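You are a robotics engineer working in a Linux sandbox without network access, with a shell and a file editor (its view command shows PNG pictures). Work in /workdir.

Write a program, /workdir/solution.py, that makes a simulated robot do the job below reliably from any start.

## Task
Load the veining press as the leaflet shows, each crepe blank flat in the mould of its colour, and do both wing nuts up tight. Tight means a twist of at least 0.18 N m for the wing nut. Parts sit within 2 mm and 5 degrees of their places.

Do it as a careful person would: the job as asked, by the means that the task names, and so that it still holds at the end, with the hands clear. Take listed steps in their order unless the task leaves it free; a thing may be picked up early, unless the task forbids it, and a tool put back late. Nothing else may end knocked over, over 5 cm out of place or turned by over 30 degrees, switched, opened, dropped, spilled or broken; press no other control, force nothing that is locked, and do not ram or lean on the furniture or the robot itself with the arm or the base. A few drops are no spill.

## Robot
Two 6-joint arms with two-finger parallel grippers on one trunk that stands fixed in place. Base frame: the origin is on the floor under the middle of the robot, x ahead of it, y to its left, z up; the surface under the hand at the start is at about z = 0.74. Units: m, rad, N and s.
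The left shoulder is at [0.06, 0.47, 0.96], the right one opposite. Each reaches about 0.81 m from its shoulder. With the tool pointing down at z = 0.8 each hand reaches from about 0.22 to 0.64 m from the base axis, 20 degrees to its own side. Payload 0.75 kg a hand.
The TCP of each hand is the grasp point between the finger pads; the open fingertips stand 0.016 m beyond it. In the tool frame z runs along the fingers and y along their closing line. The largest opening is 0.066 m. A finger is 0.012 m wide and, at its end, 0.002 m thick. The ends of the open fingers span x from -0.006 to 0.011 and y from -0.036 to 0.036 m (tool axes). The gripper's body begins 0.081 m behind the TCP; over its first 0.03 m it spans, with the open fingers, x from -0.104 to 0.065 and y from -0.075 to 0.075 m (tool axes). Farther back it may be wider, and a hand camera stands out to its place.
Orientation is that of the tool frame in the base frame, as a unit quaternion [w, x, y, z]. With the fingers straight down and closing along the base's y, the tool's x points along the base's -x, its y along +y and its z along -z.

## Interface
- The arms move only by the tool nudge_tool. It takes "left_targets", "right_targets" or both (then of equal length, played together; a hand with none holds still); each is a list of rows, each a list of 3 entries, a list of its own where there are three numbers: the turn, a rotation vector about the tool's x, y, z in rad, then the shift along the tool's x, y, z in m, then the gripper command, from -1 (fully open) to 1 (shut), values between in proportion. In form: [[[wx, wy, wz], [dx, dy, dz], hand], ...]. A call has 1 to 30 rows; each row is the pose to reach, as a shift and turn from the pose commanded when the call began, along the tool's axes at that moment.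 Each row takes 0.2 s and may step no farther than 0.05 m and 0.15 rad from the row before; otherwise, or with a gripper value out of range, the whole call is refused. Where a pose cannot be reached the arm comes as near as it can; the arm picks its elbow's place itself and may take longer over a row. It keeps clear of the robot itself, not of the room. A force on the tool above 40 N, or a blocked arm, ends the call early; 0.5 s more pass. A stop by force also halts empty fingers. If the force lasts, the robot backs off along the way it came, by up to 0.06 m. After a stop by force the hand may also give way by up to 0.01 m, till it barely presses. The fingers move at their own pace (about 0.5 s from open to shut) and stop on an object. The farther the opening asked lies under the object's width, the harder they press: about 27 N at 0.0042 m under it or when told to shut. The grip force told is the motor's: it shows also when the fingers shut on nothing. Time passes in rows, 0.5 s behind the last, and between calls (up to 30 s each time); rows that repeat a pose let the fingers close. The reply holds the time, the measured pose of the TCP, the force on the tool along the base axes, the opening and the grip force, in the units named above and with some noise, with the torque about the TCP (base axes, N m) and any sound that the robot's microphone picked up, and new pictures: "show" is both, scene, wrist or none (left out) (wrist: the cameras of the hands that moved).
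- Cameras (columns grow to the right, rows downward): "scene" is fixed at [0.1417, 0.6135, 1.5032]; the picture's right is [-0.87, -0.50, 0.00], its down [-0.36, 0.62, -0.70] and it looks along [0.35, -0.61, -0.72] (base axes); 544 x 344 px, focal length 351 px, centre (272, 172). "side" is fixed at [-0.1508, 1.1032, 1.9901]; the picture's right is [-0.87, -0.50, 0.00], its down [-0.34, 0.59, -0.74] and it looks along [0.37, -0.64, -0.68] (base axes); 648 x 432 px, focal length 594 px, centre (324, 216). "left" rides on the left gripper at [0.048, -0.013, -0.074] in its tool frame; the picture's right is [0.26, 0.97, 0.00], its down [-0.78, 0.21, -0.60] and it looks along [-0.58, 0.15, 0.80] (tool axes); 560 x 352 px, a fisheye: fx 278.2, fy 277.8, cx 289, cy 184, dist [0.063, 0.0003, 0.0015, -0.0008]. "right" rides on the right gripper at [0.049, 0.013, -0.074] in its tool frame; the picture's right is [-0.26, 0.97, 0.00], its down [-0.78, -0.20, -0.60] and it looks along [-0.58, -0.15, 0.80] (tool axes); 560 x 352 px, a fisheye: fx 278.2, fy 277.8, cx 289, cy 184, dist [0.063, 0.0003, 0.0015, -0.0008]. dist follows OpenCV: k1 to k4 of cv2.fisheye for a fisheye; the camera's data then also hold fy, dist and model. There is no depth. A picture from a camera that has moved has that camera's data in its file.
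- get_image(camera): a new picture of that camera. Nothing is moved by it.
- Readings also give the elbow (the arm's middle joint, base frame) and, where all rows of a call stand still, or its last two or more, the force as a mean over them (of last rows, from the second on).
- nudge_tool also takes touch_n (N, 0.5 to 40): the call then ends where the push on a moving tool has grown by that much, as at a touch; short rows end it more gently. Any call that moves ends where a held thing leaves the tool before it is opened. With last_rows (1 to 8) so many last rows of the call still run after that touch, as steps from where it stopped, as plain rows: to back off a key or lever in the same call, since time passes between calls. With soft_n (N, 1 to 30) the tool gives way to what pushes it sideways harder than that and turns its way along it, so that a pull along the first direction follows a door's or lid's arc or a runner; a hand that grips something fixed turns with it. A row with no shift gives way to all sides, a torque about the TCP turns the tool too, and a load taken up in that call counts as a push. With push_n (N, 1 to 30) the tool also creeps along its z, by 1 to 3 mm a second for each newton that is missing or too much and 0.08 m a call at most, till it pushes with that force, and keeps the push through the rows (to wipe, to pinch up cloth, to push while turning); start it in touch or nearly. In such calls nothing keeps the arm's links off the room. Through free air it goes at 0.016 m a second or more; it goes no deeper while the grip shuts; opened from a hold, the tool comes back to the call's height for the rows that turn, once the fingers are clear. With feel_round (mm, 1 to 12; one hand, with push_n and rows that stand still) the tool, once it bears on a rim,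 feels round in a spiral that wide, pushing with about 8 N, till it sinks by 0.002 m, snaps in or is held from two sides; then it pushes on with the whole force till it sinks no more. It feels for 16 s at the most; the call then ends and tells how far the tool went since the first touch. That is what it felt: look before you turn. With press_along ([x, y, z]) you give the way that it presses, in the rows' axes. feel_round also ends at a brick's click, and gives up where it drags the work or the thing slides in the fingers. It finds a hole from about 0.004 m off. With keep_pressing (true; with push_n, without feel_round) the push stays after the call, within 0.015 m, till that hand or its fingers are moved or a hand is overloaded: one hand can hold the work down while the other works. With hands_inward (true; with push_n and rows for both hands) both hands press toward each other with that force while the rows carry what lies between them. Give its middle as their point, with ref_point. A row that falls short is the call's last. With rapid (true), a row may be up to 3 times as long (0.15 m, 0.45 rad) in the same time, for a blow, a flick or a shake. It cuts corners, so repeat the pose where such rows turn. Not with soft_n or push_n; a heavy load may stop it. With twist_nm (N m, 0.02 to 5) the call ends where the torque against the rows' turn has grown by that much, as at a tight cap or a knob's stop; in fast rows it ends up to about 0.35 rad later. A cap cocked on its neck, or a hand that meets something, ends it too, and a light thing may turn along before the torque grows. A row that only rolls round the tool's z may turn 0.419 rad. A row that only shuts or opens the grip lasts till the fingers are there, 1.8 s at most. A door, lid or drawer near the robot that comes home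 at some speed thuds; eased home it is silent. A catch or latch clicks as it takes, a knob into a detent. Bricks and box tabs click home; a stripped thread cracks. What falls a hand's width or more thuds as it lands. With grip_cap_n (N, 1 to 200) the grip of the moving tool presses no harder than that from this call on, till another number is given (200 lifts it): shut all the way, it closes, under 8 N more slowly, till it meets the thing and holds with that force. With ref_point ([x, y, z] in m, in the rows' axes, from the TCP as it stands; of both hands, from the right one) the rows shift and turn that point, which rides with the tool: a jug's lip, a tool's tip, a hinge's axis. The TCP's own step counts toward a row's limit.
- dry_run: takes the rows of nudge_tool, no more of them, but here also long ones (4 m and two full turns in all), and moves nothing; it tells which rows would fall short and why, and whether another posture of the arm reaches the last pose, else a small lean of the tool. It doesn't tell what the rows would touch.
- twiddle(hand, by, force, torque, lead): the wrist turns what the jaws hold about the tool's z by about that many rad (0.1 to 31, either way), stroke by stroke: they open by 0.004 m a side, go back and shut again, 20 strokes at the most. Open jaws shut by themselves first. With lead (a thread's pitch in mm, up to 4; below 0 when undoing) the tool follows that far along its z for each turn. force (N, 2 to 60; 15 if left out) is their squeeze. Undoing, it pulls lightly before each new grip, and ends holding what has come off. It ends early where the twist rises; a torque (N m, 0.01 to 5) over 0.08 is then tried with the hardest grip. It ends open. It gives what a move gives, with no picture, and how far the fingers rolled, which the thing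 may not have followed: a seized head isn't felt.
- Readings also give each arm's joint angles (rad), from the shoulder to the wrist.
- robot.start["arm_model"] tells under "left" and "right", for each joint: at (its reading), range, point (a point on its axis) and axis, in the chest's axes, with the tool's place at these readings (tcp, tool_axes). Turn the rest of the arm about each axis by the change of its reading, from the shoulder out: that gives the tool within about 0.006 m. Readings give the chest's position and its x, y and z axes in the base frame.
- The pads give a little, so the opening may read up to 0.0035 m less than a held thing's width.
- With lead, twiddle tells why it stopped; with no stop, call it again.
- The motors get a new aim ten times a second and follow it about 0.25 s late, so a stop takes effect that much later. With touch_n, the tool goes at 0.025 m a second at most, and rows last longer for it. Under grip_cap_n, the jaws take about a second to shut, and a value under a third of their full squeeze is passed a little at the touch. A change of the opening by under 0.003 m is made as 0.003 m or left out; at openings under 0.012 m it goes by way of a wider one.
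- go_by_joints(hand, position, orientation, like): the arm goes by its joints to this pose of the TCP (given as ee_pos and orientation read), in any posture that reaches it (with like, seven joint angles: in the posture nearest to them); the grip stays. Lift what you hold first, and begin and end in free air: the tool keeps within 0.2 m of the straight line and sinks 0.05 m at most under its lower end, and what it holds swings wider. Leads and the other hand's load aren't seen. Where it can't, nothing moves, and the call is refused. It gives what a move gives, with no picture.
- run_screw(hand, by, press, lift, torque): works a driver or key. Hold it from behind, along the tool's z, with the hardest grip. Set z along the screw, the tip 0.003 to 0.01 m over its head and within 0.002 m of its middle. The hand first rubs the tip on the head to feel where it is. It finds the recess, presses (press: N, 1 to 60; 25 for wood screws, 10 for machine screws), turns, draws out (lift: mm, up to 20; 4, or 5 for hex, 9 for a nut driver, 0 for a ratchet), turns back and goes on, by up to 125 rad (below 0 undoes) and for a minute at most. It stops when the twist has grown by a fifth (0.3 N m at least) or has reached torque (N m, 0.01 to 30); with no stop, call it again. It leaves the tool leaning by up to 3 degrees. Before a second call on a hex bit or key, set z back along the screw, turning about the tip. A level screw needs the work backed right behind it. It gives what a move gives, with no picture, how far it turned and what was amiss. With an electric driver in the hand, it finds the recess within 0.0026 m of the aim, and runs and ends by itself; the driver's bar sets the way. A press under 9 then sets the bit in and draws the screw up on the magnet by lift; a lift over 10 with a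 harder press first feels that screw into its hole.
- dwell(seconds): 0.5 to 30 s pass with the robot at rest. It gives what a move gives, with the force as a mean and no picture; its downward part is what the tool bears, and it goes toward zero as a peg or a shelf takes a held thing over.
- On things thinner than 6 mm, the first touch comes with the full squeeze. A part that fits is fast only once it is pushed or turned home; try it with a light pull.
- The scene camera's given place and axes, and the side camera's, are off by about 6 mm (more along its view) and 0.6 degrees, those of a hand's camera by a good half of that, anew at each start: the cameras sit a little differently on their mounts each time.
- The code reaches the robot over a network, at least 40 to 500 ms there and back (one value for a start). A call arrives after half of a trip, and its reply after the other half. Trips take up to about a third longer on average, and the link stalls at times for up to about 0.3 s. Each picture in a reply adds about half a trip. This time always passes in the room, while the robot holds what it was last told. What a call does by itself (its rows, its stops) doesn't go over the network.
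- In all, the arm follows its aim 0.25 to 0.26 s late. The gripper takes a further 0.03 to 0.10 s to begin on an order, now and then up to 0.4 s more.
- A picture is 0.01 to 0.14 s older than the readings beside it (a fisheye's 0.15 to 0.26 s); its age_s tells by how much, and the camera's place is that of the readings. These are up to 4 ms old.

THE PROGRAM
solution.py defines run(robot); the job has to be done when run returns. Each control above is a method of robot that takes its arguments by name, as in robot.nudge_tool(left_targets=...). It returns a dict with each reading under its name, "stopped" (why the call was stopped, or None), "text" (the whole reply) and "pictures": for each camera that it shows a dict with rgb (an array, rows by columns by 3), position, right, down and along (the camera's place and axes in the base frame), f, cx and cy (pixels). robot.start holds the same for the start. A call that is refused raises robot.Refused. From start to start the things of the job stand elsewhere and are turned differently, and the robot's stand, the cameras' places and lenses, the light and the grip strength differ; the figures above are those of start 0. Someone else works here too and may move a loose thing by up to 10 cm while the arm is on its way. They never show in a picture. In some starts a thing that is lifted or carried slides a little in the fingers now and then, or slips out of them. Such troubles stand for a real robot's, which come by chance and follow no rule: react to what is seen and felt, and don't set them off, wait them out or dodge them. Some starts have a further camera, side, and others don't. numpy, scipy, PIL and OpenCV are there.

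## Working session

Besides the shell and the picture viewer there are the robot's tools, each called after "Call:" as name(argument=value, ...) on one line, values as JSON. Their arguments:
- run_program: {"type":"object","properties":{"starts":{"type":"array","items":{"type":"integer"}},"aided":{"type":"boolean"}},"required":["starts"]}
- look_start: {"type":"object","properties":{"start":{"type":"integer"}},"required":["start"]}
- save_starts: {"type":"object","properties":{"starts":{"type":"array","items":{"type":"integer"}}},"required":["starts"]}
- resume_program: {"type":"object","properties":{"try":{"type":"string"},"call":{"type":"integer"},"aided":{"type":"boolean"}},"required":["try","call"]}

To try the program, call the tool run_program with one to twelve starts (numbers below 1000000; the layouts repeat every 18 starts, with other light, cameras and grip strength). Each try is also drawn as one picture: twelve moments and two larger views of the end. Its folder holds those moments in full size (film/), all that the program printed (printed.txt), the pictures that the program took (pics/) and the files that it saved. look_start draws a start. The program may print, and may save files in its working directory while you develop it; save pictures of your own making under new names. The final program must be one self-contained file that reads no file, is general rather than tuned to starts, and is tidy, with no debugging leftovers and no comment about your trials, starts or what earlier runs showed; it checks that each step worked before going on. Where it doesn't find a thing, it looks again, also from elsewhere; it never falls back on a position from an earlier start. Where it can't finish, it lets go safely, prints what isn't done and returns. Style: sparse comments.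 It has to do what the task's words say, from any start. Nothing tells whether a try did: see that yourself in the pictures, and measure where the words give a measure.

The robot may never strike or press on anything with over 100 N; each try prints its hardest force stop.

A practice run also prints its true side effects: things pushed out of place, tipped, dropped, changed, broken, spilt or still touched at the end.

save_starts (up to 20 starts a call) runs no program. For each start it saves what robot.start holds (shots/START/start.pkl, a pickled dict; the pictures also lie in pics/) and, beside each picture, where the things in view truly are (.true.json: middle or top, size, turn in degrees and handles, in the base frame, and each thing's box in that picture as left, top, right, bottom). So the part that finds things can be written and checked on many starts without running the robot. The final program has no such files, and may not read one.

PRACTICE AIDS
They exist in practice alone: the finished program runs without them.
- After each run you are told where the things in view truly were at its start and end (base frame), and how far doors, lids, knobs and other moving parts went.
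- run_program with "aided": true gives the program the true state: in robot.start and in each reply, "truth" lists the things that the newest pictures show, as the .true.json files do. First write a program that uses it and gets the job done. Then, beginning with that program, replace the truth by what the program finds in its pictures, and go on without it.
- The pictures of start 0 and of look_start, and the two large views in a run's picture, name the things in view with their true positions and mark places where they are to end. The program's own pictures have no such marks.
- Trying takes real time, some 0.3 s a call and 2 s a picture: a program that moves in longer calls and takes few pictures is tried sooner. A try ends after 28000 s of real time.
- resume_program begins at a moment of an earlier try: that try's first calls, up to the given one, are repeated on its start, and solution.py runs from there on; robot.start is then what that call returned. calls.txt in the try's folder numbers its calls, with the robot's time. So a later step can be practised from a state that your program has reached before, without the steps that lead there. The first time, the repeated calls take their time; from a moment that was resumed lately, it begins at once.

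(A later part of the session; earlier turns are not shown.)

```bash
cd /workdir; for s in 34 39 40 41; do echo "=== $s"; grep -B9 -A1 '!!' runs/077_start$s/dbg.txt | cut -c1-175; done
```

```text
=== 34
1363 #634 setting_down nut (307.8 -35.0 821.6 yaw -166.5 tilt 27.0 roll -9) toolz [-0.47  0.76 -0.45] q [0.69 0.71 1.7  1.27 1.16 2.46]
1378 #641 put_aside right -> None
1398 #649 measure right wing nut -> (310.4 -38.6 817.7 yaw -168.8 tilt 0.0 roll 0)
1398 #649 pick right wing nut at (310.4 -38.6 817.7 yaw -168.8 tilt 0.0 roll 0) toolz [ 0.  0. -1.] tooly [-0.19  0.98  0.  ] seat [ 0.  0. 19.]
1416 #657    picked open 14.9 vs plan [ 0.77  0.04  0.83  0.    0.12 -0.93]
1425 #661 locate_press right (309.0 -35.1 740.0 yaw 33.7 tilt 0.0 roll 0) moved [ 1.19 -0.09 -0.3 ] strain 0.011
1451 #677    hover miss 1.32
1453 #679    held wing nut m 0.78 moved [-1.17  0.05 -0.51 -0.74 -7.16 -0.77]
1460 #684    hover miss 0.39
1464 #687 !! TROUBLE a wing nut has tipped in the fingers
1480 #694 measure right pressure plate -> (308.5 -36.3 804.0 yaw 33.8 tilt 0.0 roll 0)
--
1811 #879 run_down right -> True
1828 #887 nut_on_stud right -> (364.0 -2.5 821.1 yaw -171.0 tilt 0.0 roll 0)
1843 #896    hold [ 0.65 -0.11  0.34] z 821.1 open 14.9 q6 -2.25 hand [-0.23 -0.15 -0.24] F [-1.5, -2.5, 6.5] idle 0.06
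1858 #911 tighten True [0.1, 0.1, 0.02, 0.02, 0.02, 0.12, 0.29, 0.33, 0.36, 0.42] idle 0.06
1858 #911 == put_nut_0 OK
1874 #918 measure right wing nut -> None
1898 #928 measure right wing nut -> (443.8 -363.8 752.7 yaw -24.9 tilt 122.0 roll 0)
1898 #928 find right wing nut -> (443.8 -363.8 752.7 yaw -24.9 tilt 122.0 roll 0)
1898 #928 pick right wing nut at (443.8 -363.8 752.7 yaw -24.9 tilt 122.0 roll 0) toolz [ 0.22  0.48 -0.85] tooly [-0.36 -0.77 -0.53] seat [ 0. -6. 16.]
1935 #945 !! TROUBLE the fingers missed the wing nut
1939 #948 recover right -> None
--
2063 #1005 put_aside right -> None
2083 #1013 measure right wing nut -> (309.5 -42.4 817.9 yaw 31.1 tilt 0.0 roll -0)
2083 #1013 pick right wing nut at (309.5 -42.4 817.9 yaw 31.1 tilt 0.0 roll 0) toolz [ 0.  0. -1.] tooly [-0.52  0.86  0.  ] seat [ 0.  0. 19.]
2102 #1023    picked open 14.9 vs plan [-0.01 -0.23  0.41 -0.04  0.33  0.19]
2109 #1025    held wing nut m 0.75 moved [ 3.5   0.81 -3.96 -0.25  5.08  0.22]
2116 #1027 locate_press right (308.3 -36.5 740.0 yaw 32.2 tilt 0.0 roll -0) moved [-0.42  1.97  0.  ] strain 0.009
2142 #1043    hover miss 0.43
2144 #1045    held wing nut m 0.66 moved [-1.6  -0.35  0.4  -0.67  5.28 -0.01]
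2154 #1050    hover miss 0.38
2156 #1052 !! TROUBLE a wing nut has tipped in the fingers
2165 #1056    held wing nut m 0.59 moved [ 0.19  0.07 -0.   -0.    0.    0.54]
=== 39
1650 #829   STOP right stopped in row 11 (right hand): the torque grew by the amount asked; the commanded pose is now the measured one
1656 #834 run_down right -> True
1673 #843 nut_on_stud right -> (370.4 -26.3 821.3 yaw 170.6 tilt 0.0 roll -0)
1687 #853    hold [ 0.14 -0.29 -0.13] z 821.3 open 14.9 q6 -2.00 hand [0.56 0.04 0.73] F [0.0, -1.3, 6.5] idle 0.07
1702 #869 tighten True [0.18, 0.14, -0.06, 0.01, 0.11, 0.25, 0.33, 0.33, 0.36, 0.41, 0.46] idle 0.07
1702 #869 == put_nut_0 OK
1718 #876 measure right wing nut -> (610.3 -449.1 748.0 yaw 12.1 tilt 90.0 roll 17)
1718 #876 pick right wing nut at (610.3 -449.1 748.0 yaw 12.1 tilt 90.0 roll 17) toolz [-0.   0.1 -1. ] tooly [-1.  0. -0.] seat [-8.76  1.88  9.48]
1738 #888   STOP right stopped in row 4 (right hand): the held thing left the tool; the commanded pose is now the measured one
1740 #889 !! TROUBLE the wing nut is not in the fingers as it was
1745 #893 recover right -> None
=== 40
 723 #300 measure right leaf mould -> (304.4 -25.4 762.0 yaw 0.9 tilt 0.0 roll -0)
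 723 #300 locate_top right (304.4 -25.4 740.0 yaw 0.9 tilt 0.0 roll -0) moved [-0.89 -0.8  -0.2 ] strain -0.007
 759 #318 in_mould (304.5 -25.0 772.1 yaw 0.9 tilt 0.0 roll 0) [ 0.08 -0.39 -0.15  0.51  0.09 -0.1 ] play [ 0.02  0.34 -0.  ]
 759 #318 == lay_blank_leaf_blank OK
 777 #324 measure left petal mould -> (456.9 254.8 765.9 yaw 88.3 tilt 0.5 roll -0)
 777 #324 pick left petal mould at (456.9 254.8 765.9 yaw 88.3 tilt 0.5 roll -0) toolz [-0.01 -0.1  -0.99] tooly [-1.    0.03  0.01] seat [ 0.3   0.   13.01]
 792 #334    held petal mould m 0.96 moved [-0.89  0.03  1.06  0.73 -0.51  0.32]
 792 #334    picked open 49.3 vs plan [-0.62  0.12  0.82  0.71 -0.67  0.23]
 795 #335   STOP left stopped in row 5 (left hand): the held thing left the tool; the commanded pose is now the measured one
 796 #336 !! TROUBLE the left arm was stopped on its way
 801 #340 recover left -> None
--
2094 #1010    hover miss 0.40
2100 #1015    held wing nut m 0.57 moved [ 0.1   0.03 -0.    0.   -0.01 -0.44]
2115 #1025    hover miss 0.11
2139 #1042    hover miss 0.67
2147 #1046    held wing nut m 0.57 moved [ 0.39  0.01 -0.    0.   -0.01 -0.22]
2160 #1050 locate_press right (303.4 -29.0 740.0 yaw -2.0 tilt 0.0 roll -0) moved [-0.62  0.19 -0.  ] strain -0.005
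2168 #1052    held wing nut m 0.65 moved [-1.01  0.56 -0.21 -2.02 -2.84 -0.72]
2178 #1058    hover miss 0.39
2181 #1060    held: LOST
2181 #1060 !! TROUBLE the wing nut is not in the fingers as it was
2193 #1064    held wing nut m 0.68 moved [ 0.21 -0.16 -0.    0.   -0.   -5.42]
--
2284 #1106    hover miss 0.24
2300 #1114    hover miss 0.27
2322 #1127    hover miss 0.21
2325 #1129    held wing nut m 0.59 moved [-0.07 -0.   -0.   -0.   -0.01  0.22]
2332 #1132    held wing nut m 0.70 moved [-0.09  0.45 -1.21 -0.72 -2.29 -0.82]
2347 #1137 locate_press right (303.9 -28.5 740.0 yaw -1.9 tilt 0.0 roll 0) moved [ 0.05  0.73 -0.  ] strain -0.005
2362 #1141    hover miss 0.39
2381 #1154    hover miss 0.26
2386 #1158    held: LOST
2386 #1158 !! TROUBLE the wing nut is not in the fingers as it was
2399 #1163    held wing nut m 0.75 moved [ -0.5    0.87  -0.44  -1.99  -7.42 -27.77]
=== 41
 775 #357 measure right petal mould -> (305.3 -16.4 776.0 yaw 145.2 tilt 0.0 roll 0)
 775 #357 locate_top right (305.3 -16.4 740.0 yaw 145.2 tilt 0.0 roll 0) moved [-0.9   2.63  0.1 ] strain -0.015
 812 #378 in_mould (305.4 -16.4 786.3 yaw 145.2 tilt 0.0 roll 0) [ 0.47 -0.56  0.11 -1.12  0.57 -0.43] play [ 0.05 -0.42 -0.  ]
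 838 #398 slide_blank right petal blank -> None
 854 #406 in_mould (305.4 -16.7 786.2 yaw 145.2 tilt 0.0 roll 0) [-0.48  0.29  0.13 -1.92  0.21  0.14] play [ 0.07 -0.34 -0.  ]
 854 #406 == lay_blank_petal_blank OK
 868 #411 measure left cover mould -> (635.1 243.5 765.9 yaw 92.0 tilt 0.3 roll -0)
 868 #411 pick left cover mould at (635.1 243.5 765.9 yaw 92.0 tilt 0.3 roll -0) toolz [ 0.02 -0.3  -0.96] tooly [-1.   -0.04 -0.01] seat [ 0.89  0.   13.13]
 884 #423   STOP left stopped in row 5 (left hand): the held thing left the tool; the commanded pose is now the measured one
 885 #425 !! TROUBLE the cover mould is not in the fingers as it was
 891 #429 recover left -> None
--
 922 #446    held cover mould m 0.97 moved [ 0.57  0.61 -0.83  0.03 -0.1   0.05]
 922 #446    picked open 49.1 vs plan [ 0.38  0.03  0.09 -0.1   0.06  0.09]
 932 #451 locate_press left (305.5 -18.2 740.0 yaw 145.1 tilt 0.0 roll 0) moved [ 0.21 -1.83 -0.09] strain -0.014
 949 #459    hover miss 0.33
 970 #471 measure left cover mould -> (305.3 -17.4 790.2 yaw 145.3 tilt 0.0 roll -0)
 970 #471 == stack_plate_cover_mould OK
 980 #475 measure left pressure plate -> (482.7 237.8 766.2 yaw 92.0 tilt 0.6 roll -0)
 980 #475 pick left pressure plate at (482.7 237.8 766.2 yaw 92.0 tilt 0.6 roll -0) toolz [-0.01 -0.1  -0.99] tooly [-1.   -0.04  0.01] seat [ 0.3   0.   13.01]
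 996 #484   STOP left stopped in row 5 (left hand): the held thing left the tool; the commanded pose is now the measured one
 997 #486 !! TROUBLE the pressure plate is not in the fingers as it was
1003 #490 recover left -> None
```

```bash
cd /workdir && awk '/== put_nut_0/{f=1} f' runs/077_start40/dbg.txt | cut -c1-175 | head -70
```

```text
1867 #897 == put_nut_0 OK
1884 #904 measure right wing nut -> (481.0 -348.5 766.0 yaw 37.8 tilt 89.7 roll -18)
1884 #904 pick right wing nut at (481.0 -348.5 766.0 yaw 37.8 tilt 89.7 roll -18) toolz [-0.23 -0.18 -0.96] tooly [ 0.61 -0.79  0.  ] seat [-0.04 -6.   16.  ]
1912 #918    held wing nut m 0.87 moved [ 1.57 -0.34 -0.01 -0.   -0.    0.56]
1912 #918    picked open 10.7 vs plan [ 2.41  0.32 -0.07 -0.13  0.59  0.54]
1918 #920    held wing nut m 0.90 moved [ 1.35  0.72  0.   -0.    0.01 -0.49]
1925 #922 measure right pressure plate -> (303.5 -29.8 804.0 yaw -2.0 tilt 0.0 roll -0)
1925 #922 locate_top right (303.5 -29.8 740.0 yaw -2.0 tilt 0.0 roll -0) moved [-0.64  1.7  -2.78] strain -0.004
1925 #922 setting_down nut (303.5 -29.8 821.6 yaw -170.7 tilt 27.0 roll -0) toolz [-0.14  0.88 -0.45] q [ 0.74  0.59  1.99  1.79  0.87 -0.89]
1942 #930 put_aside right -> None
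1957 #937 measure right wing nut -> (303.7 -30.7 817.7 yaw -169.6 tilt 0.0 roll 0)
1957 #937 pick right wing nut at (303.7 -30.7 817.7 yaw -169.6 tilt 0.0 roll 0) toolz [ 0.  0. -1.] tooly [-0.18  0.98  0.  ] seat [ 0.  0. 19.]
1980 #948    held wing nut m 0.74 moved [-0.14 -0.85  0.   -0.   -0.   -0.4 ]
1980 #948    picked open 14.7 vs plan [-1.08 -0.03  0.99 -0.56 -0.24 -0.36]
1990 #953 locate_press right (303.6 -28.8 740.0 yaw -2.0 tilt 0.0 roll -0) moved [ 0.11  1.02 -0.  ] strain -0.005
2013 #964    hover miss 0.40
2033 #978    hover miss 0.40
2052 #991    hover miss 0.25
2072 #1001 locate_press right (304.0 -29.2 740.0 yaw -2.0 tilt 0.0 roll -0) moved [ 0.4  -0.46  0.  ] strain -0.004
2083 #1004    held wing nut m 0.54 moved [ 0.14 -0.12 -0.    0.   -0.   -7.  ]
2094 #1010    hover miss 0.40
2100 #1015    held wing nut m 0.57 moved [ 0.1   0.03 -0.    0.   -0.01 -0.44]
2115 #1025    hover miss 0.11
2139 #1042    hover miss 0.67
2147 #1046    held wing nut m 0.57 moved [ 0.39  0.01 -0.    0.   -0.01 -0.22]
2160 #1050 locate_press right (303.4 -29.0 740.0 yaw -2.0 tilt 0.0 roll -0) moved [-0.62  0.19 -0.  ] strain -0.005
2168 #1052    held wing nut m 0.65 moved [-1.01  0.56 -0.21 -2.02 -2.84 -0.72]
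2178 #1058    hover miss 0.39
2181 #1060    held: LOST
2181 #1060 !! TROUBLE the wing nut is not in the fingers as it was
2193 #1064    held wing nut m 0.68 moved [ 0.21 -0.16 -0.    0.   -0.   -5.42]
2199 #1066    held wing nut m 0.74 moved [-1.01 -0.37 -0.23  2.26 -5.51 -0.67]
2199 #1066 measure right pressure plate -> (303.4 -29.5 804.0 yaw -1.9 tilt 0.0 roll 0)
2199 #1066 locate_top right (303.4 -29.5 740.0 yaw -1.9 tilt 0.0 roll 0) moved [-0.04 -0.47  0.06] strain -0.004
2199 #1066 setting_down nut (303.4 -29.5 818.0 yaw -80.7 tilt 0.0 roll -0) toolz [-0.01 -0.14 -0.99] q [ 1.09  0.75  1.17 -0.07  1.35 -0.27]
2220 #1076 put_aside right -> None
2222 #1077 recover right -> None
2237 #1085 measure right wing nut -> (303.8 -28.0 817.7 yaw 99.1 tilt 0.0 roll -0)
2237 #1085 pick right wing nut at (303.8 -28.0 817.7 yaw 99.1 tilt 0.0 roll 0) toolz [ 0.  0. -1.] tooly [-0.99 -0.16  0.  ] seat [ 0.  0. 19.]
2257 #1096    held wing nut m 0.81 moved [-0.66 -0.92 -0.01  0.   -0.01 -0.11]
2257 #1096    picked open 14.7 vs plan [-0.81 -0.24  0.45  0.16 -0.6  -0.  ]
2267 #1101 locate_press right (303.8 -29.2 740.0 yaw -1.9 tilt 0.0 roll 0) moved [ 0.44  0.33 -0.  ] strain -0.004
2284 #1106    hover miss 0.24
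2300 #1114    hover miss 0.27
2322 #1127    hover miss 0.21
2325 #1129    held wing nut m 0.59 moved [-0.07 -0.   -0.   -0.   -0.01  0.22]
2332 #1132    held wing nut m 0.70 moved [-0.09  0.45 -1.21 -0.72 -2.29 -0.82]
2347 #1137 locate_press right (303.9 -28.5 740.0 yaw -1.9 tilt 0.0 roll 0) moved [ 0.05  0.73 -0.  ] strain -0.005
2362 #1141    hover miss 0.39
2381 #1154    hover miss 0.26
2386 #1158    held: LOST
2386 #1158 !! TROUBLE the wing nut is not in the fingers as it was
2399 #1163    held wing nut m 0.75 moved [ -0.5    0.87  -0.44  -1.99  -7.42 -27.77]
2406 #1165 measure right pressure plate -> (303.3 -29.5 804.0 yaw -2.1 tilt 0.0 roll 0)
2406 #1165 locate_top right (303.3 -29.5 740.0 yaw -2.1 tilt 0.0 roll 0) moved [-0.54 -1.05 -0.17] strain -0.004
2406 #1165 setting_down nut (303.3 -29.5 818.0 yaw 99.2 tilt 0.0 roll 0) toolz [ 0.04 -0.18 -0.98] q [ 1.12  0.77  1.16 -0.13  1.36 -0.06]
2421 #1172 put_aside right -> None
2422 #1173 recover right -> None
2436 #1180 measure right wing nut -> (303.7 -28.9 818.0 yaw 95.3 tilt 0.0 roll -0)
2436 #1180 pick right wing nut at (303.7 -28.9 818.0 yaw 95.3 tilt 0.0 roll 0) toolz [ 0.  0. -1.] tooly [-1.   -0.09  0.  ] seat [ 0.  0. 19.]
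2458 #1191    picked open 14.7 vs plan [ 0.28 -0.05  0.68 -0.21  0.08  0.09]
2468 #1195    held wing nut m 0.88 moved [ -1.15  -0.08   1.9    0.04  -1.68 -11.51]
2468 #1195 locate_press right (303.9 -28.6 740.0 yaw -2.1 tilt 0.0 roll -0) moved [ 0.55  0.88 -0.  ] strain -0.005
2479 #1198    held wing nut m 0.55 moved [ 0.04 -0.11  0.   -0.    0.   -3.83]
2497 #1210    hover miss 0.21
2499 #1212    held wing nut m 0.65 moved [-0.87  0.13  0.62 -1.37 -3.58 -3.29]
2506 #1215    held wing nut m 0.59 moved [-0.01  0.09 -0.    0.   -0.   -0.49]
2517 #1221    hover miss 0.22
2526 #1225    held wing nut m 0.72 moved [ 0.59  0.4  -1.62 -1.   -0.81  0.08]
2543 #1237    hover miss 0.38
```

```bash
cd /workdir && ls && ls src && wc -l src/* && cat build.sh && ls runs | tail -20
```

```text
__pycache__
build.sh
dev
pics
runs
shots
solution.py
src
start0
tmp
p1_base.py
p2_arm.py
p3_vision.py
p4_nut.py
p5_bench.py
p6_handling.py
p7_nuts.py
p8_job.py
   177 src/p1_base.py
   200 src/p2_arm.py
   435 src/p3_vision.py
   240 src/p4_nut.py
   303 src/p5_bench.py
   388 src/p6_handling.py
   220 src/p7_nuts.py
   284 src/p8_job.py
  2247 total
#!/bin/sh
cd /workdir; cat src/p[1-8]*.py "$@" > solution.py; python3 -m py_compile solution.py
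072_start31
073_start25
074_start25
075_start19
075_start21
075_start23
075_start24
075_start27
075_start28
075_start32
075_start33
076_start28
077_start34
077_start35
077_start36
077_start37
077_start38
077_start39
077_start40
077_start41
```

```bash
cd /workdir && cat src/p1_base.py src/p2_arm.py
```

```text
"""Loads the veining press in the leaflet's order and does both wing nuts up tight."""
import contextlib
import functools
import itertools

import cv2
import numpy as np
from scipy.spatial.transform import Rotation

TABLE = 0.74
BOARD_TOP = TABLE + 0.018
X, Y, Z = np.eye(3)


class Trouble(Exception):
    """A step did not work."""


class NotFound(Trouble):
    """A thing was not seen anywhere."""


# ---------------------------------------------------------------- geometry

def turn(vector):
    vector = np.asarray(vector, float)
    angle = np.sqrt(vector @ vector)
    if angle < 1e-12:
        return np.eye(3)
    x, y, z = vector / angle
    k = np.array([[0, -z, y], [z, 0, -x], [-y, x, 0]])
    return np.eye(3) + np.sin(angle) * k + (1 - np.cos(angle)) * k @ k


def rotvec(matrix):
    return Rotation.from_matrix(matrix[:3, :3]).as_rotvec()


def frame(position=(0, 0, 0), axes=np.eye(3)):
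    pose = np.eye(4)
    pose[:3, :3], pose[:3, 3] = axes, position
    return pose


def flat(x, y, z, yaw):
    return frame((x, y, z), turn(yaw * Z))


def twist(vector):
    return frame(vector[:3], turn(vector[3:6]))


def inverse(pose):
    return frame(-pose[:3, 3] @ pose[:3, :3], pose[:3, :3].T)


def apply(pose, points):
    return np.asarray(points, float) @ pose[:3, :3].T + pose[:3, 3]


def shifted(pose, shift):
    return frame(pose[:3, 3] + shift, pose[:3, :3])


def turned(pose, vector, about):
    """The pose after a turn about a point, both given in the base frame."""
    r = turn(vector)
    return frame(about + r @ (pose[:3, 3] - about), r @ pose[:3, :3])


def nudged(pose, change, axes):
    """The pose after a shift along some axes and a turn about them."""
    return shifted(turned(pose, axes @ change[3:], pose[:3, 3]), axes @ change[:3])


def blend(start, end, part):
    axes = start[:3, :3] @ turn(part * rotvec(inverse(start) @ end))
    return frame(start[:3, 3] + part * (end[:3, 3] - start[:3, 3]), axes)


def apart(a, b):
    """Distance and angle between two poses."""
    return np.linalg.norm(a[:3, 3] - b[:3, 3]), np.linalg.norm(rotvec(inverse(a) @ b))


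def yaw_of(pose):
    return np.arctan2(pose[1, 0], pose[0, 0])


def tilt_of(pose):
    return np.arccos(np.clip(pose[2, 2], -1, 1))


def heading(angle):
    return np.array([np.cos(angle), np.sin(angle), 0])


def unit(vector):
    return vector / np.linalg.norm(vector, axis=-1, keepdims=True)


def cheapest_first(options):
    return [option for _, option in sorted(options, key=lambda option: option[0])]


def wrap(angle, period=2 * np.pi):
    return (angle + period / 2) % period - period / 2


def pointing(yaw, pitch=0.0, slope=0.0):
    """Axes of a tool that points down with its camera looking along yaw.

    Pitch swings the fingertips forward about the closing line, slope swings them to the left.
    """
    return turn(yaw * Z) @ turn(slope * X) @ turn(-pitch * Y) @ np.diag([-1.0, 1, -1])


# ---------------------------------------------------------------- arm model

UPPER_ARM, FOREARM, HAND, KINK = 0.30585, 0.3, 0.19974, 0.19595
FINGERTIP, WIDEST, STRETCH = 0.016, 0.066, 0.597
LOWEST = np.array([-2.9, -1.7, 0.46, -2.9, 0.12, -2.98])
HIGHEST = np.array([2.9, 1.205, 2.9, 2.9, 2.13, 2.98])
SAG = np.array([0, 2.9, 2.2, 3.0, 3.0, 0]) * 1e-3
FRICTION = np.array([5.5, 1.5, 3.0, 4.5, 5.0, 6.0]) * 1e-3
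FRICTION_PER_LOAD = np.array([0, 1.5, 1.2, 1.5, 1.5, 0]) * 1e-3
JOG_SCATTER = np.array([1.2, 1.5, 1.8, 1.2, 1.2, 1.2]) * 1e-3

# What is calibrated: joint zeros, the camera's seat, its lens, and the arm's mount.
JOINTS, CAMERA, LENS, MOUNT = slice(0, 6), slice(6, 12), slice(12, 15), slice(15, 21)
ERROR_SPREAD = np.r_[0.002, 0.02, 0.02, 0.04, 0.04, 0.06, [0.004] * 3, [0.007] * 3,
                     2.5, 2.5, 0.005, 1e-6, 1e-6, 0.003, 0.01, 0.01, 1e-6]


def chain(shoulder, q):
    """Points on the joints' axes, the axes, and the pose of the TCP."""
    waist = turn(q[0] * Z)
    elbow = shoulder + UPPER_ARM * (waist @ turn((q[1] + KINK) * Y))[:, 2]
    forearm = waist @ turn((q[1] + q[2]) * Y)
    wrist = elbow + FOREARM * forearm[:, 2]
    rolled = forearm @ turn(q[3] * Z)
    tool = rolled @ turn(q[4] * Y) @ turn(q[5] * Z)
    points = np.array([shoulder, shoulder, elbow, wrist, wrist, wrist])
    axes = np.array([Z, waist[:, 1], waist[:, 1], forearm[:, 2], rolled[:, 1], tool[:, 2]])
    return points, axes, frame(wrist + HAND * tool[:, 2], tool)


def forward(shoulder, q):
    return chain(shoulder, q)[2]


def jacobian(shoulder, q, point):
    points, axes, _ = chain(shoulder, q)
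    return np.vstack([np.cross(axes, point - points).T, axes.T])


def solve_joints(shoulder, pose):
    wrist = pose[:3, 3] - HAND * pose[:3, 2] - shoulder
    cosine = (wrist @ wrist - UPPER_ARM ** 2 - FOREARM ** 2) / (2 * UPPER_ARM * FOREARM)
    bend = np.arccos(np.clip(cosine, -1, 1))
    waist = np.arctan2(wrist[1], wrist[0])
    lift = (np.arctan2(np.hypot(wrist[0], wrist[1]), wrist[2]) - KINK
            - np.arctan2(FOREARM * np.sin(bend), UPPER_ARM + FOREARM * np.cos(bend)))
    m = (turn(waist * Z) @ turn((lift + bend + KINK) * Y)).T @ pose[:3, :3]
    return np.array([waist, lift, bend + KINK, np.arctan2(m[1, 2], m[0, 2]),
                     np.arccos(np.clip(m[2, 2], -1, 1)), np.arctan2(m[2, 1], -m[2, 0])])


def gravity_load(shoulder, q):
    points, axes, tool = chain(shoulder, q)
    hand = points[3] + 0.09 * tool[:3, 2] - 0.015 * tool[:3, 0]
    load = np.zeros(6)
    for centre, mass, joints in ((points[1:3].mean(0), 0.8, 2), (points[2:4].mean(0), 0.7, 3), (hand, 0.9, 6)):
        load[:joints] += (axes * np.cross(centre - points, -9.81 * mass * Z)).sum(1)[:joints]
    return load


class Arm:
    """One arm, steered joint by joint so that sag, friction and joint offsets can be made up for."""

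    def __init__(self, robot, side):
        self.robot, self.side = robot, side
        self.sign = 1 if side == "left" else -1
        self.shoulder = np.array([0.06, 0.47 * self.sign, 0.96])
        self.joint_signs = np.array([-1, 1, 1, -1, 1, -1]) if side == "left" else np.ones(6)
        self.errors = np.zeros(len(ERROR_SPREAD))
        self.groups = []
        self.table_tones = None
        self.trim = np.zeros(6)
        self.width, self.pressing = WIDEST, 0
        self.read(robot.start)
        self.goal, self.aim = self.q.copy(), self.q.copy()
        self.seat = inverse(self.pose) @ camera_of(robot.start["pictures"][side])
        self.view = None
        self.held, self.pinched = None, 0.0

    def read(self, reply):
        self.reply = reply
        w, x, y, z = reply[self.side + "_orientation"]
        told = frame(reply[self.side + "_ee_pos"], Rotation.from_quat([x, y, z, w]).as_matrix())
        q = np.delete(reply[self.side + "_joint angles"], 2) * self.joint_signs
        pose = forward(self.shoulder, q)
        weights = np.repeat([1 / 0.00006, 1 / 0.0006], 3)
        miss = np.r_[told[:3, 3] - pose[:3, 3], rotvec(told @ inverse(pose))] * weights
        j = jacobian(self.shoulder, q, pose[:3, 3]) * weights[:, None]
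        self.q = q + np.linalg.solve(j.T @ j + np.eye(6) / 0.0004 ** 2, j.T @ miss)
        self.opening = reply[self.side + "_opening"]

    def mount(self, errors):
        foot = np.r_[self.shoulder[:2], TABLE]
        return frame(foot) @ twist(errors[MOUNT]) @ frame(-foot)

    def swivel(self, angle):
        """Corrects the waist's zero. Returns the motion that this gives all that the arm has measured."""
        before = self.mount(self.errors)
        self.errors[MOUNT][3:] = rotvec(turn(angle * Z) @ before[:3, :3])
        motion = turned(np.eye(4), angle * Z, self.shoulder)
        for group in self.groups:
            group[0] = motion @ group[0]
        return motion

    def placed(self, q, errors=None):
        """Where the tool truly is at these readings."""
        errors = self.errors if errors is None else errors
        return self.mount(errors) @ forward(self.shoulder, q + errors[JOINTS])

    @property
    def pose(self):
        return self.placed(self.q)

    @property
    def target(self):
        return self.placed(self.goal)

    def joints(self, pose):
        return solve_joints(self.shoulder, inverse(self.mount(self.errors)) @ pose) - self.errors[JOINTS]

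    def reaches(self, pose, margin=0.0):
        q = self.joints(pose)
        return all(np.all((LOWEST + margin < v) & (v < HIGHEST - margin)) for v in (q, q + self.errors[JOINTS]))

    def resting(self, q):
        """The aim that holds the joints here with no load on their friction."""
        load = gravity_load(self.shoulder, q)
        if self.pressing:
            load += self.pressing * jacobian(self.shoulder, q, forward(self.shoulder, q)[:3, 3])[2]
        return q - SAG * load - self.trim

    def drag(self, q):
        return FRICTION + FRICTION_PER_LOAD * abs(gravity_load(self.shoulder, q))

    def send(self, aims, **options):
        """Plays joint aims as rows. Returns False if the robot ended a call early."""
        steps = []
        for aim in aims:
            last = steps[-1] if steps else self.aim
            distance, angle = apart(forward(self.shoulder, last), forward(self.shoulder, aim))
            count = int(max(distance / 0.044, angle / 0.135)) + 1
            steps += [last + (aim - last) * (k + 1) / count for k in range(count)]
        for first in range(0, len(steps), 30):
            part = steps[first:first + 30]
            origin = inverse(forward(self.shoulder, self.aim))
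            moves = [origin @ forward(self.shoulder, aim) for aim in part]
            if not self.call([(rotvec(m), m[:3, 3]) for m in moves], part[-1], **options):
                return False
        return True

    def call(self, moves, aim, **options):
        grip = float(np.clip(1 - 2 * self.width / WIDEST, -1, 1))
        rows = [[[float(v) for v in spin], [float(v) for v in shift], grip] for spin, shift in moves]
        self.read(self.robot.nudge_tool(**{self.side + "_targets": rows}, **options))
        self.aim = aim
        if self.reply["stopped"] or "out of reach" in self.reply["text"]:
            self.goal, self.aim = self.q.copy(), self.resting(self.q)
            return False
        return True

    def follow(self, path, ease=True, **options):
        """Runs through joint readings, each aim set ahead against the friction, and eases off at the end."""
        aims = []
        for q in path:
            aims.append(self.resting(q) + self.drag(q) * np.clip((q - self.goal) / 3e-4, -1, 1))
            self.goal = q
        return self.send(aims + [self.resting(self.goal)] * ease, **options)

    def between(self, start, end):
        """Joint readings along a straight line."""
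        distance, angle = apart(start, end)
        count = int(max(distance / 0.01, angle / 0.05)) + 1
        return [self.joints(blend(start, end, (k + 1) / count)) for k in range(count)]

    def run_through(self, path, step=0.04, **options):
        """Follows a path at so much a row, starting and ending gently."""
        path = np.array([self.goal] + list(path))
        poses = [forward(self.shoulder, q) for q in path]
        lengths = np.cumsum([0] + [max(d, a * 0.32) + 1e-7 for d, a in map(apart, poses, poses[1:])])
        for count in range(1, 400):
            rows = np.arange(1, count + 1)
            speeds = np.minimum(step, np.minimum(0.012 * rows, 0.003 * rows[::-1] ** 1.6))
            if speeds.sum() >= lengths[-1]:
                break
        marks = np.cumsum(speeds) * lengths[-1] / speeds.sum()
        return self.follow(np.array([np.interp(marks, lengths, joint) for joint in path.T]).T, **options)

    def line(self, pose, step=0.04, **options):
        if not self.reaches(pose, -0.02):
            raise Trouble(f"the {self.side} arm does not reach")
        return self.run_through(self.between(self.target, pose), step, **options)

    def settle(self, pose, within=0.001, points=((0, 0, FINGERTIP),), tries=8, height=0.5):
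        """Jogs the joints, the wrist's rather than the others, till some points of the tool are at their places."""
        gain, last, weights = np.array([1, 1.25, 1, 1, 1, 1]), np.zeros(6), np.array([1, 1, height])
        for left in range(tries, -1, -1):
            now = apply(self.pose, points)
            off, askew = (apply(pose, points) - now) * weights, rotvec(pose @ inverse(self.pose))
            if np.linalg.norm(off, axis=1).max() < within and np.linalg.norm(askew) < 0.02 or not left:
                break
            slopes = [jacobian(self.shoulder, self.q, point) for point in now]
            rows = np.vstack([j[:3] * weights[:, None] for j in slopes] + [0.03 * slopes[0][3:]])
            wanted, options = np.r_[off.ravel(), 0.03 * askew], []
            for chosen in itertools.product((0, 1), repeat=6):
                used = rows * chosen
                step = np.linalg.solve(used.T @ used + 1e-5 * np.eye(6), used.T @ wanted)
                options.append((np.sum((rows @ step - wanted) ** 2) + np.sum((used * JOG_SCATTER) ** 2), step))
            step = cheapest_first(options)[0]
            way = np.sign(step)
            gain, last = gain + 0.15 * (way * last > 0) - 0.1 * (way * last < 0), way
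            goal = self.q + step
            if not self.send([self.resting(goal) + gain * way * self.drag(goal), self.resting(goal)]):
                break
            self.trim += 0.1 * abs(way) * np.clip(self.q - goal, -0.005, 0.005)
        self.goal = self.q.copy()
        return np.linalg.norm(off, axis=1).max()

    def push(self, force):
        """Presses straight down on what the tool touches; with no force, stops pressing."""
        self.goal, self.pressing = self.q.copy(), force
        self.send([(self.aim + self.resting(self.q)) / 2, self.resting(self.q)])

    def roll(self, angle, step=0.3, **options):
        """Turns the last joint alone. Returns False if that was stopped."""
        count = int(abs(angle) / step) + 1
        self.goal = self.goal + angle * np.eye(6)[5]
        moves = [(angle * (k + 1) / count * Z, 0 * Z) for k in range(count)]
        return self.call(moves, self.aim + angle * np.eye(6)[5], **options)

    @property
    def torque(self):
        """What resists a clockwise turn of the downward tool."""
        return self.reply[self.side + "_torque"][2]

    def grip(self, width, force=200):
        self.width, self.view = width, None
        return self.send([self.aim] * 2, grip_cap_n=force)

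    def look(self):
        """A picture taken while the arm stood still."""
        for _ in range(4):
            before = self.pose
            self.send([self.aim], show="wrist")
            distance, angle = apart(before, self.pose)
            if distance < 0.0004 and angle < 0.0015:
                break
        self.view = View(self.reply["pictures"][self.side], self)
        return self.view

    def resync(self):
        """Makes the robot's commanded pose known again. Only for free air."""
        aim = self.resting(self.q)
        pose = forward(self.shoulder, aim)
        x, y, z, w = Rotation.from_matrix(pose[:3, :3]).as_quat()
        like = np.insert(aim * self.joint_signs, 2, 0)
        self.read(self.robot.go_by_joints(hand=self.side, position=pose[:3, 3].tolist(),
                                          orientation=[float(v) for v in (w, x, y, z)], like=like.tolist()))
        self.goal, self.aim = self.q.copy(), aim
```

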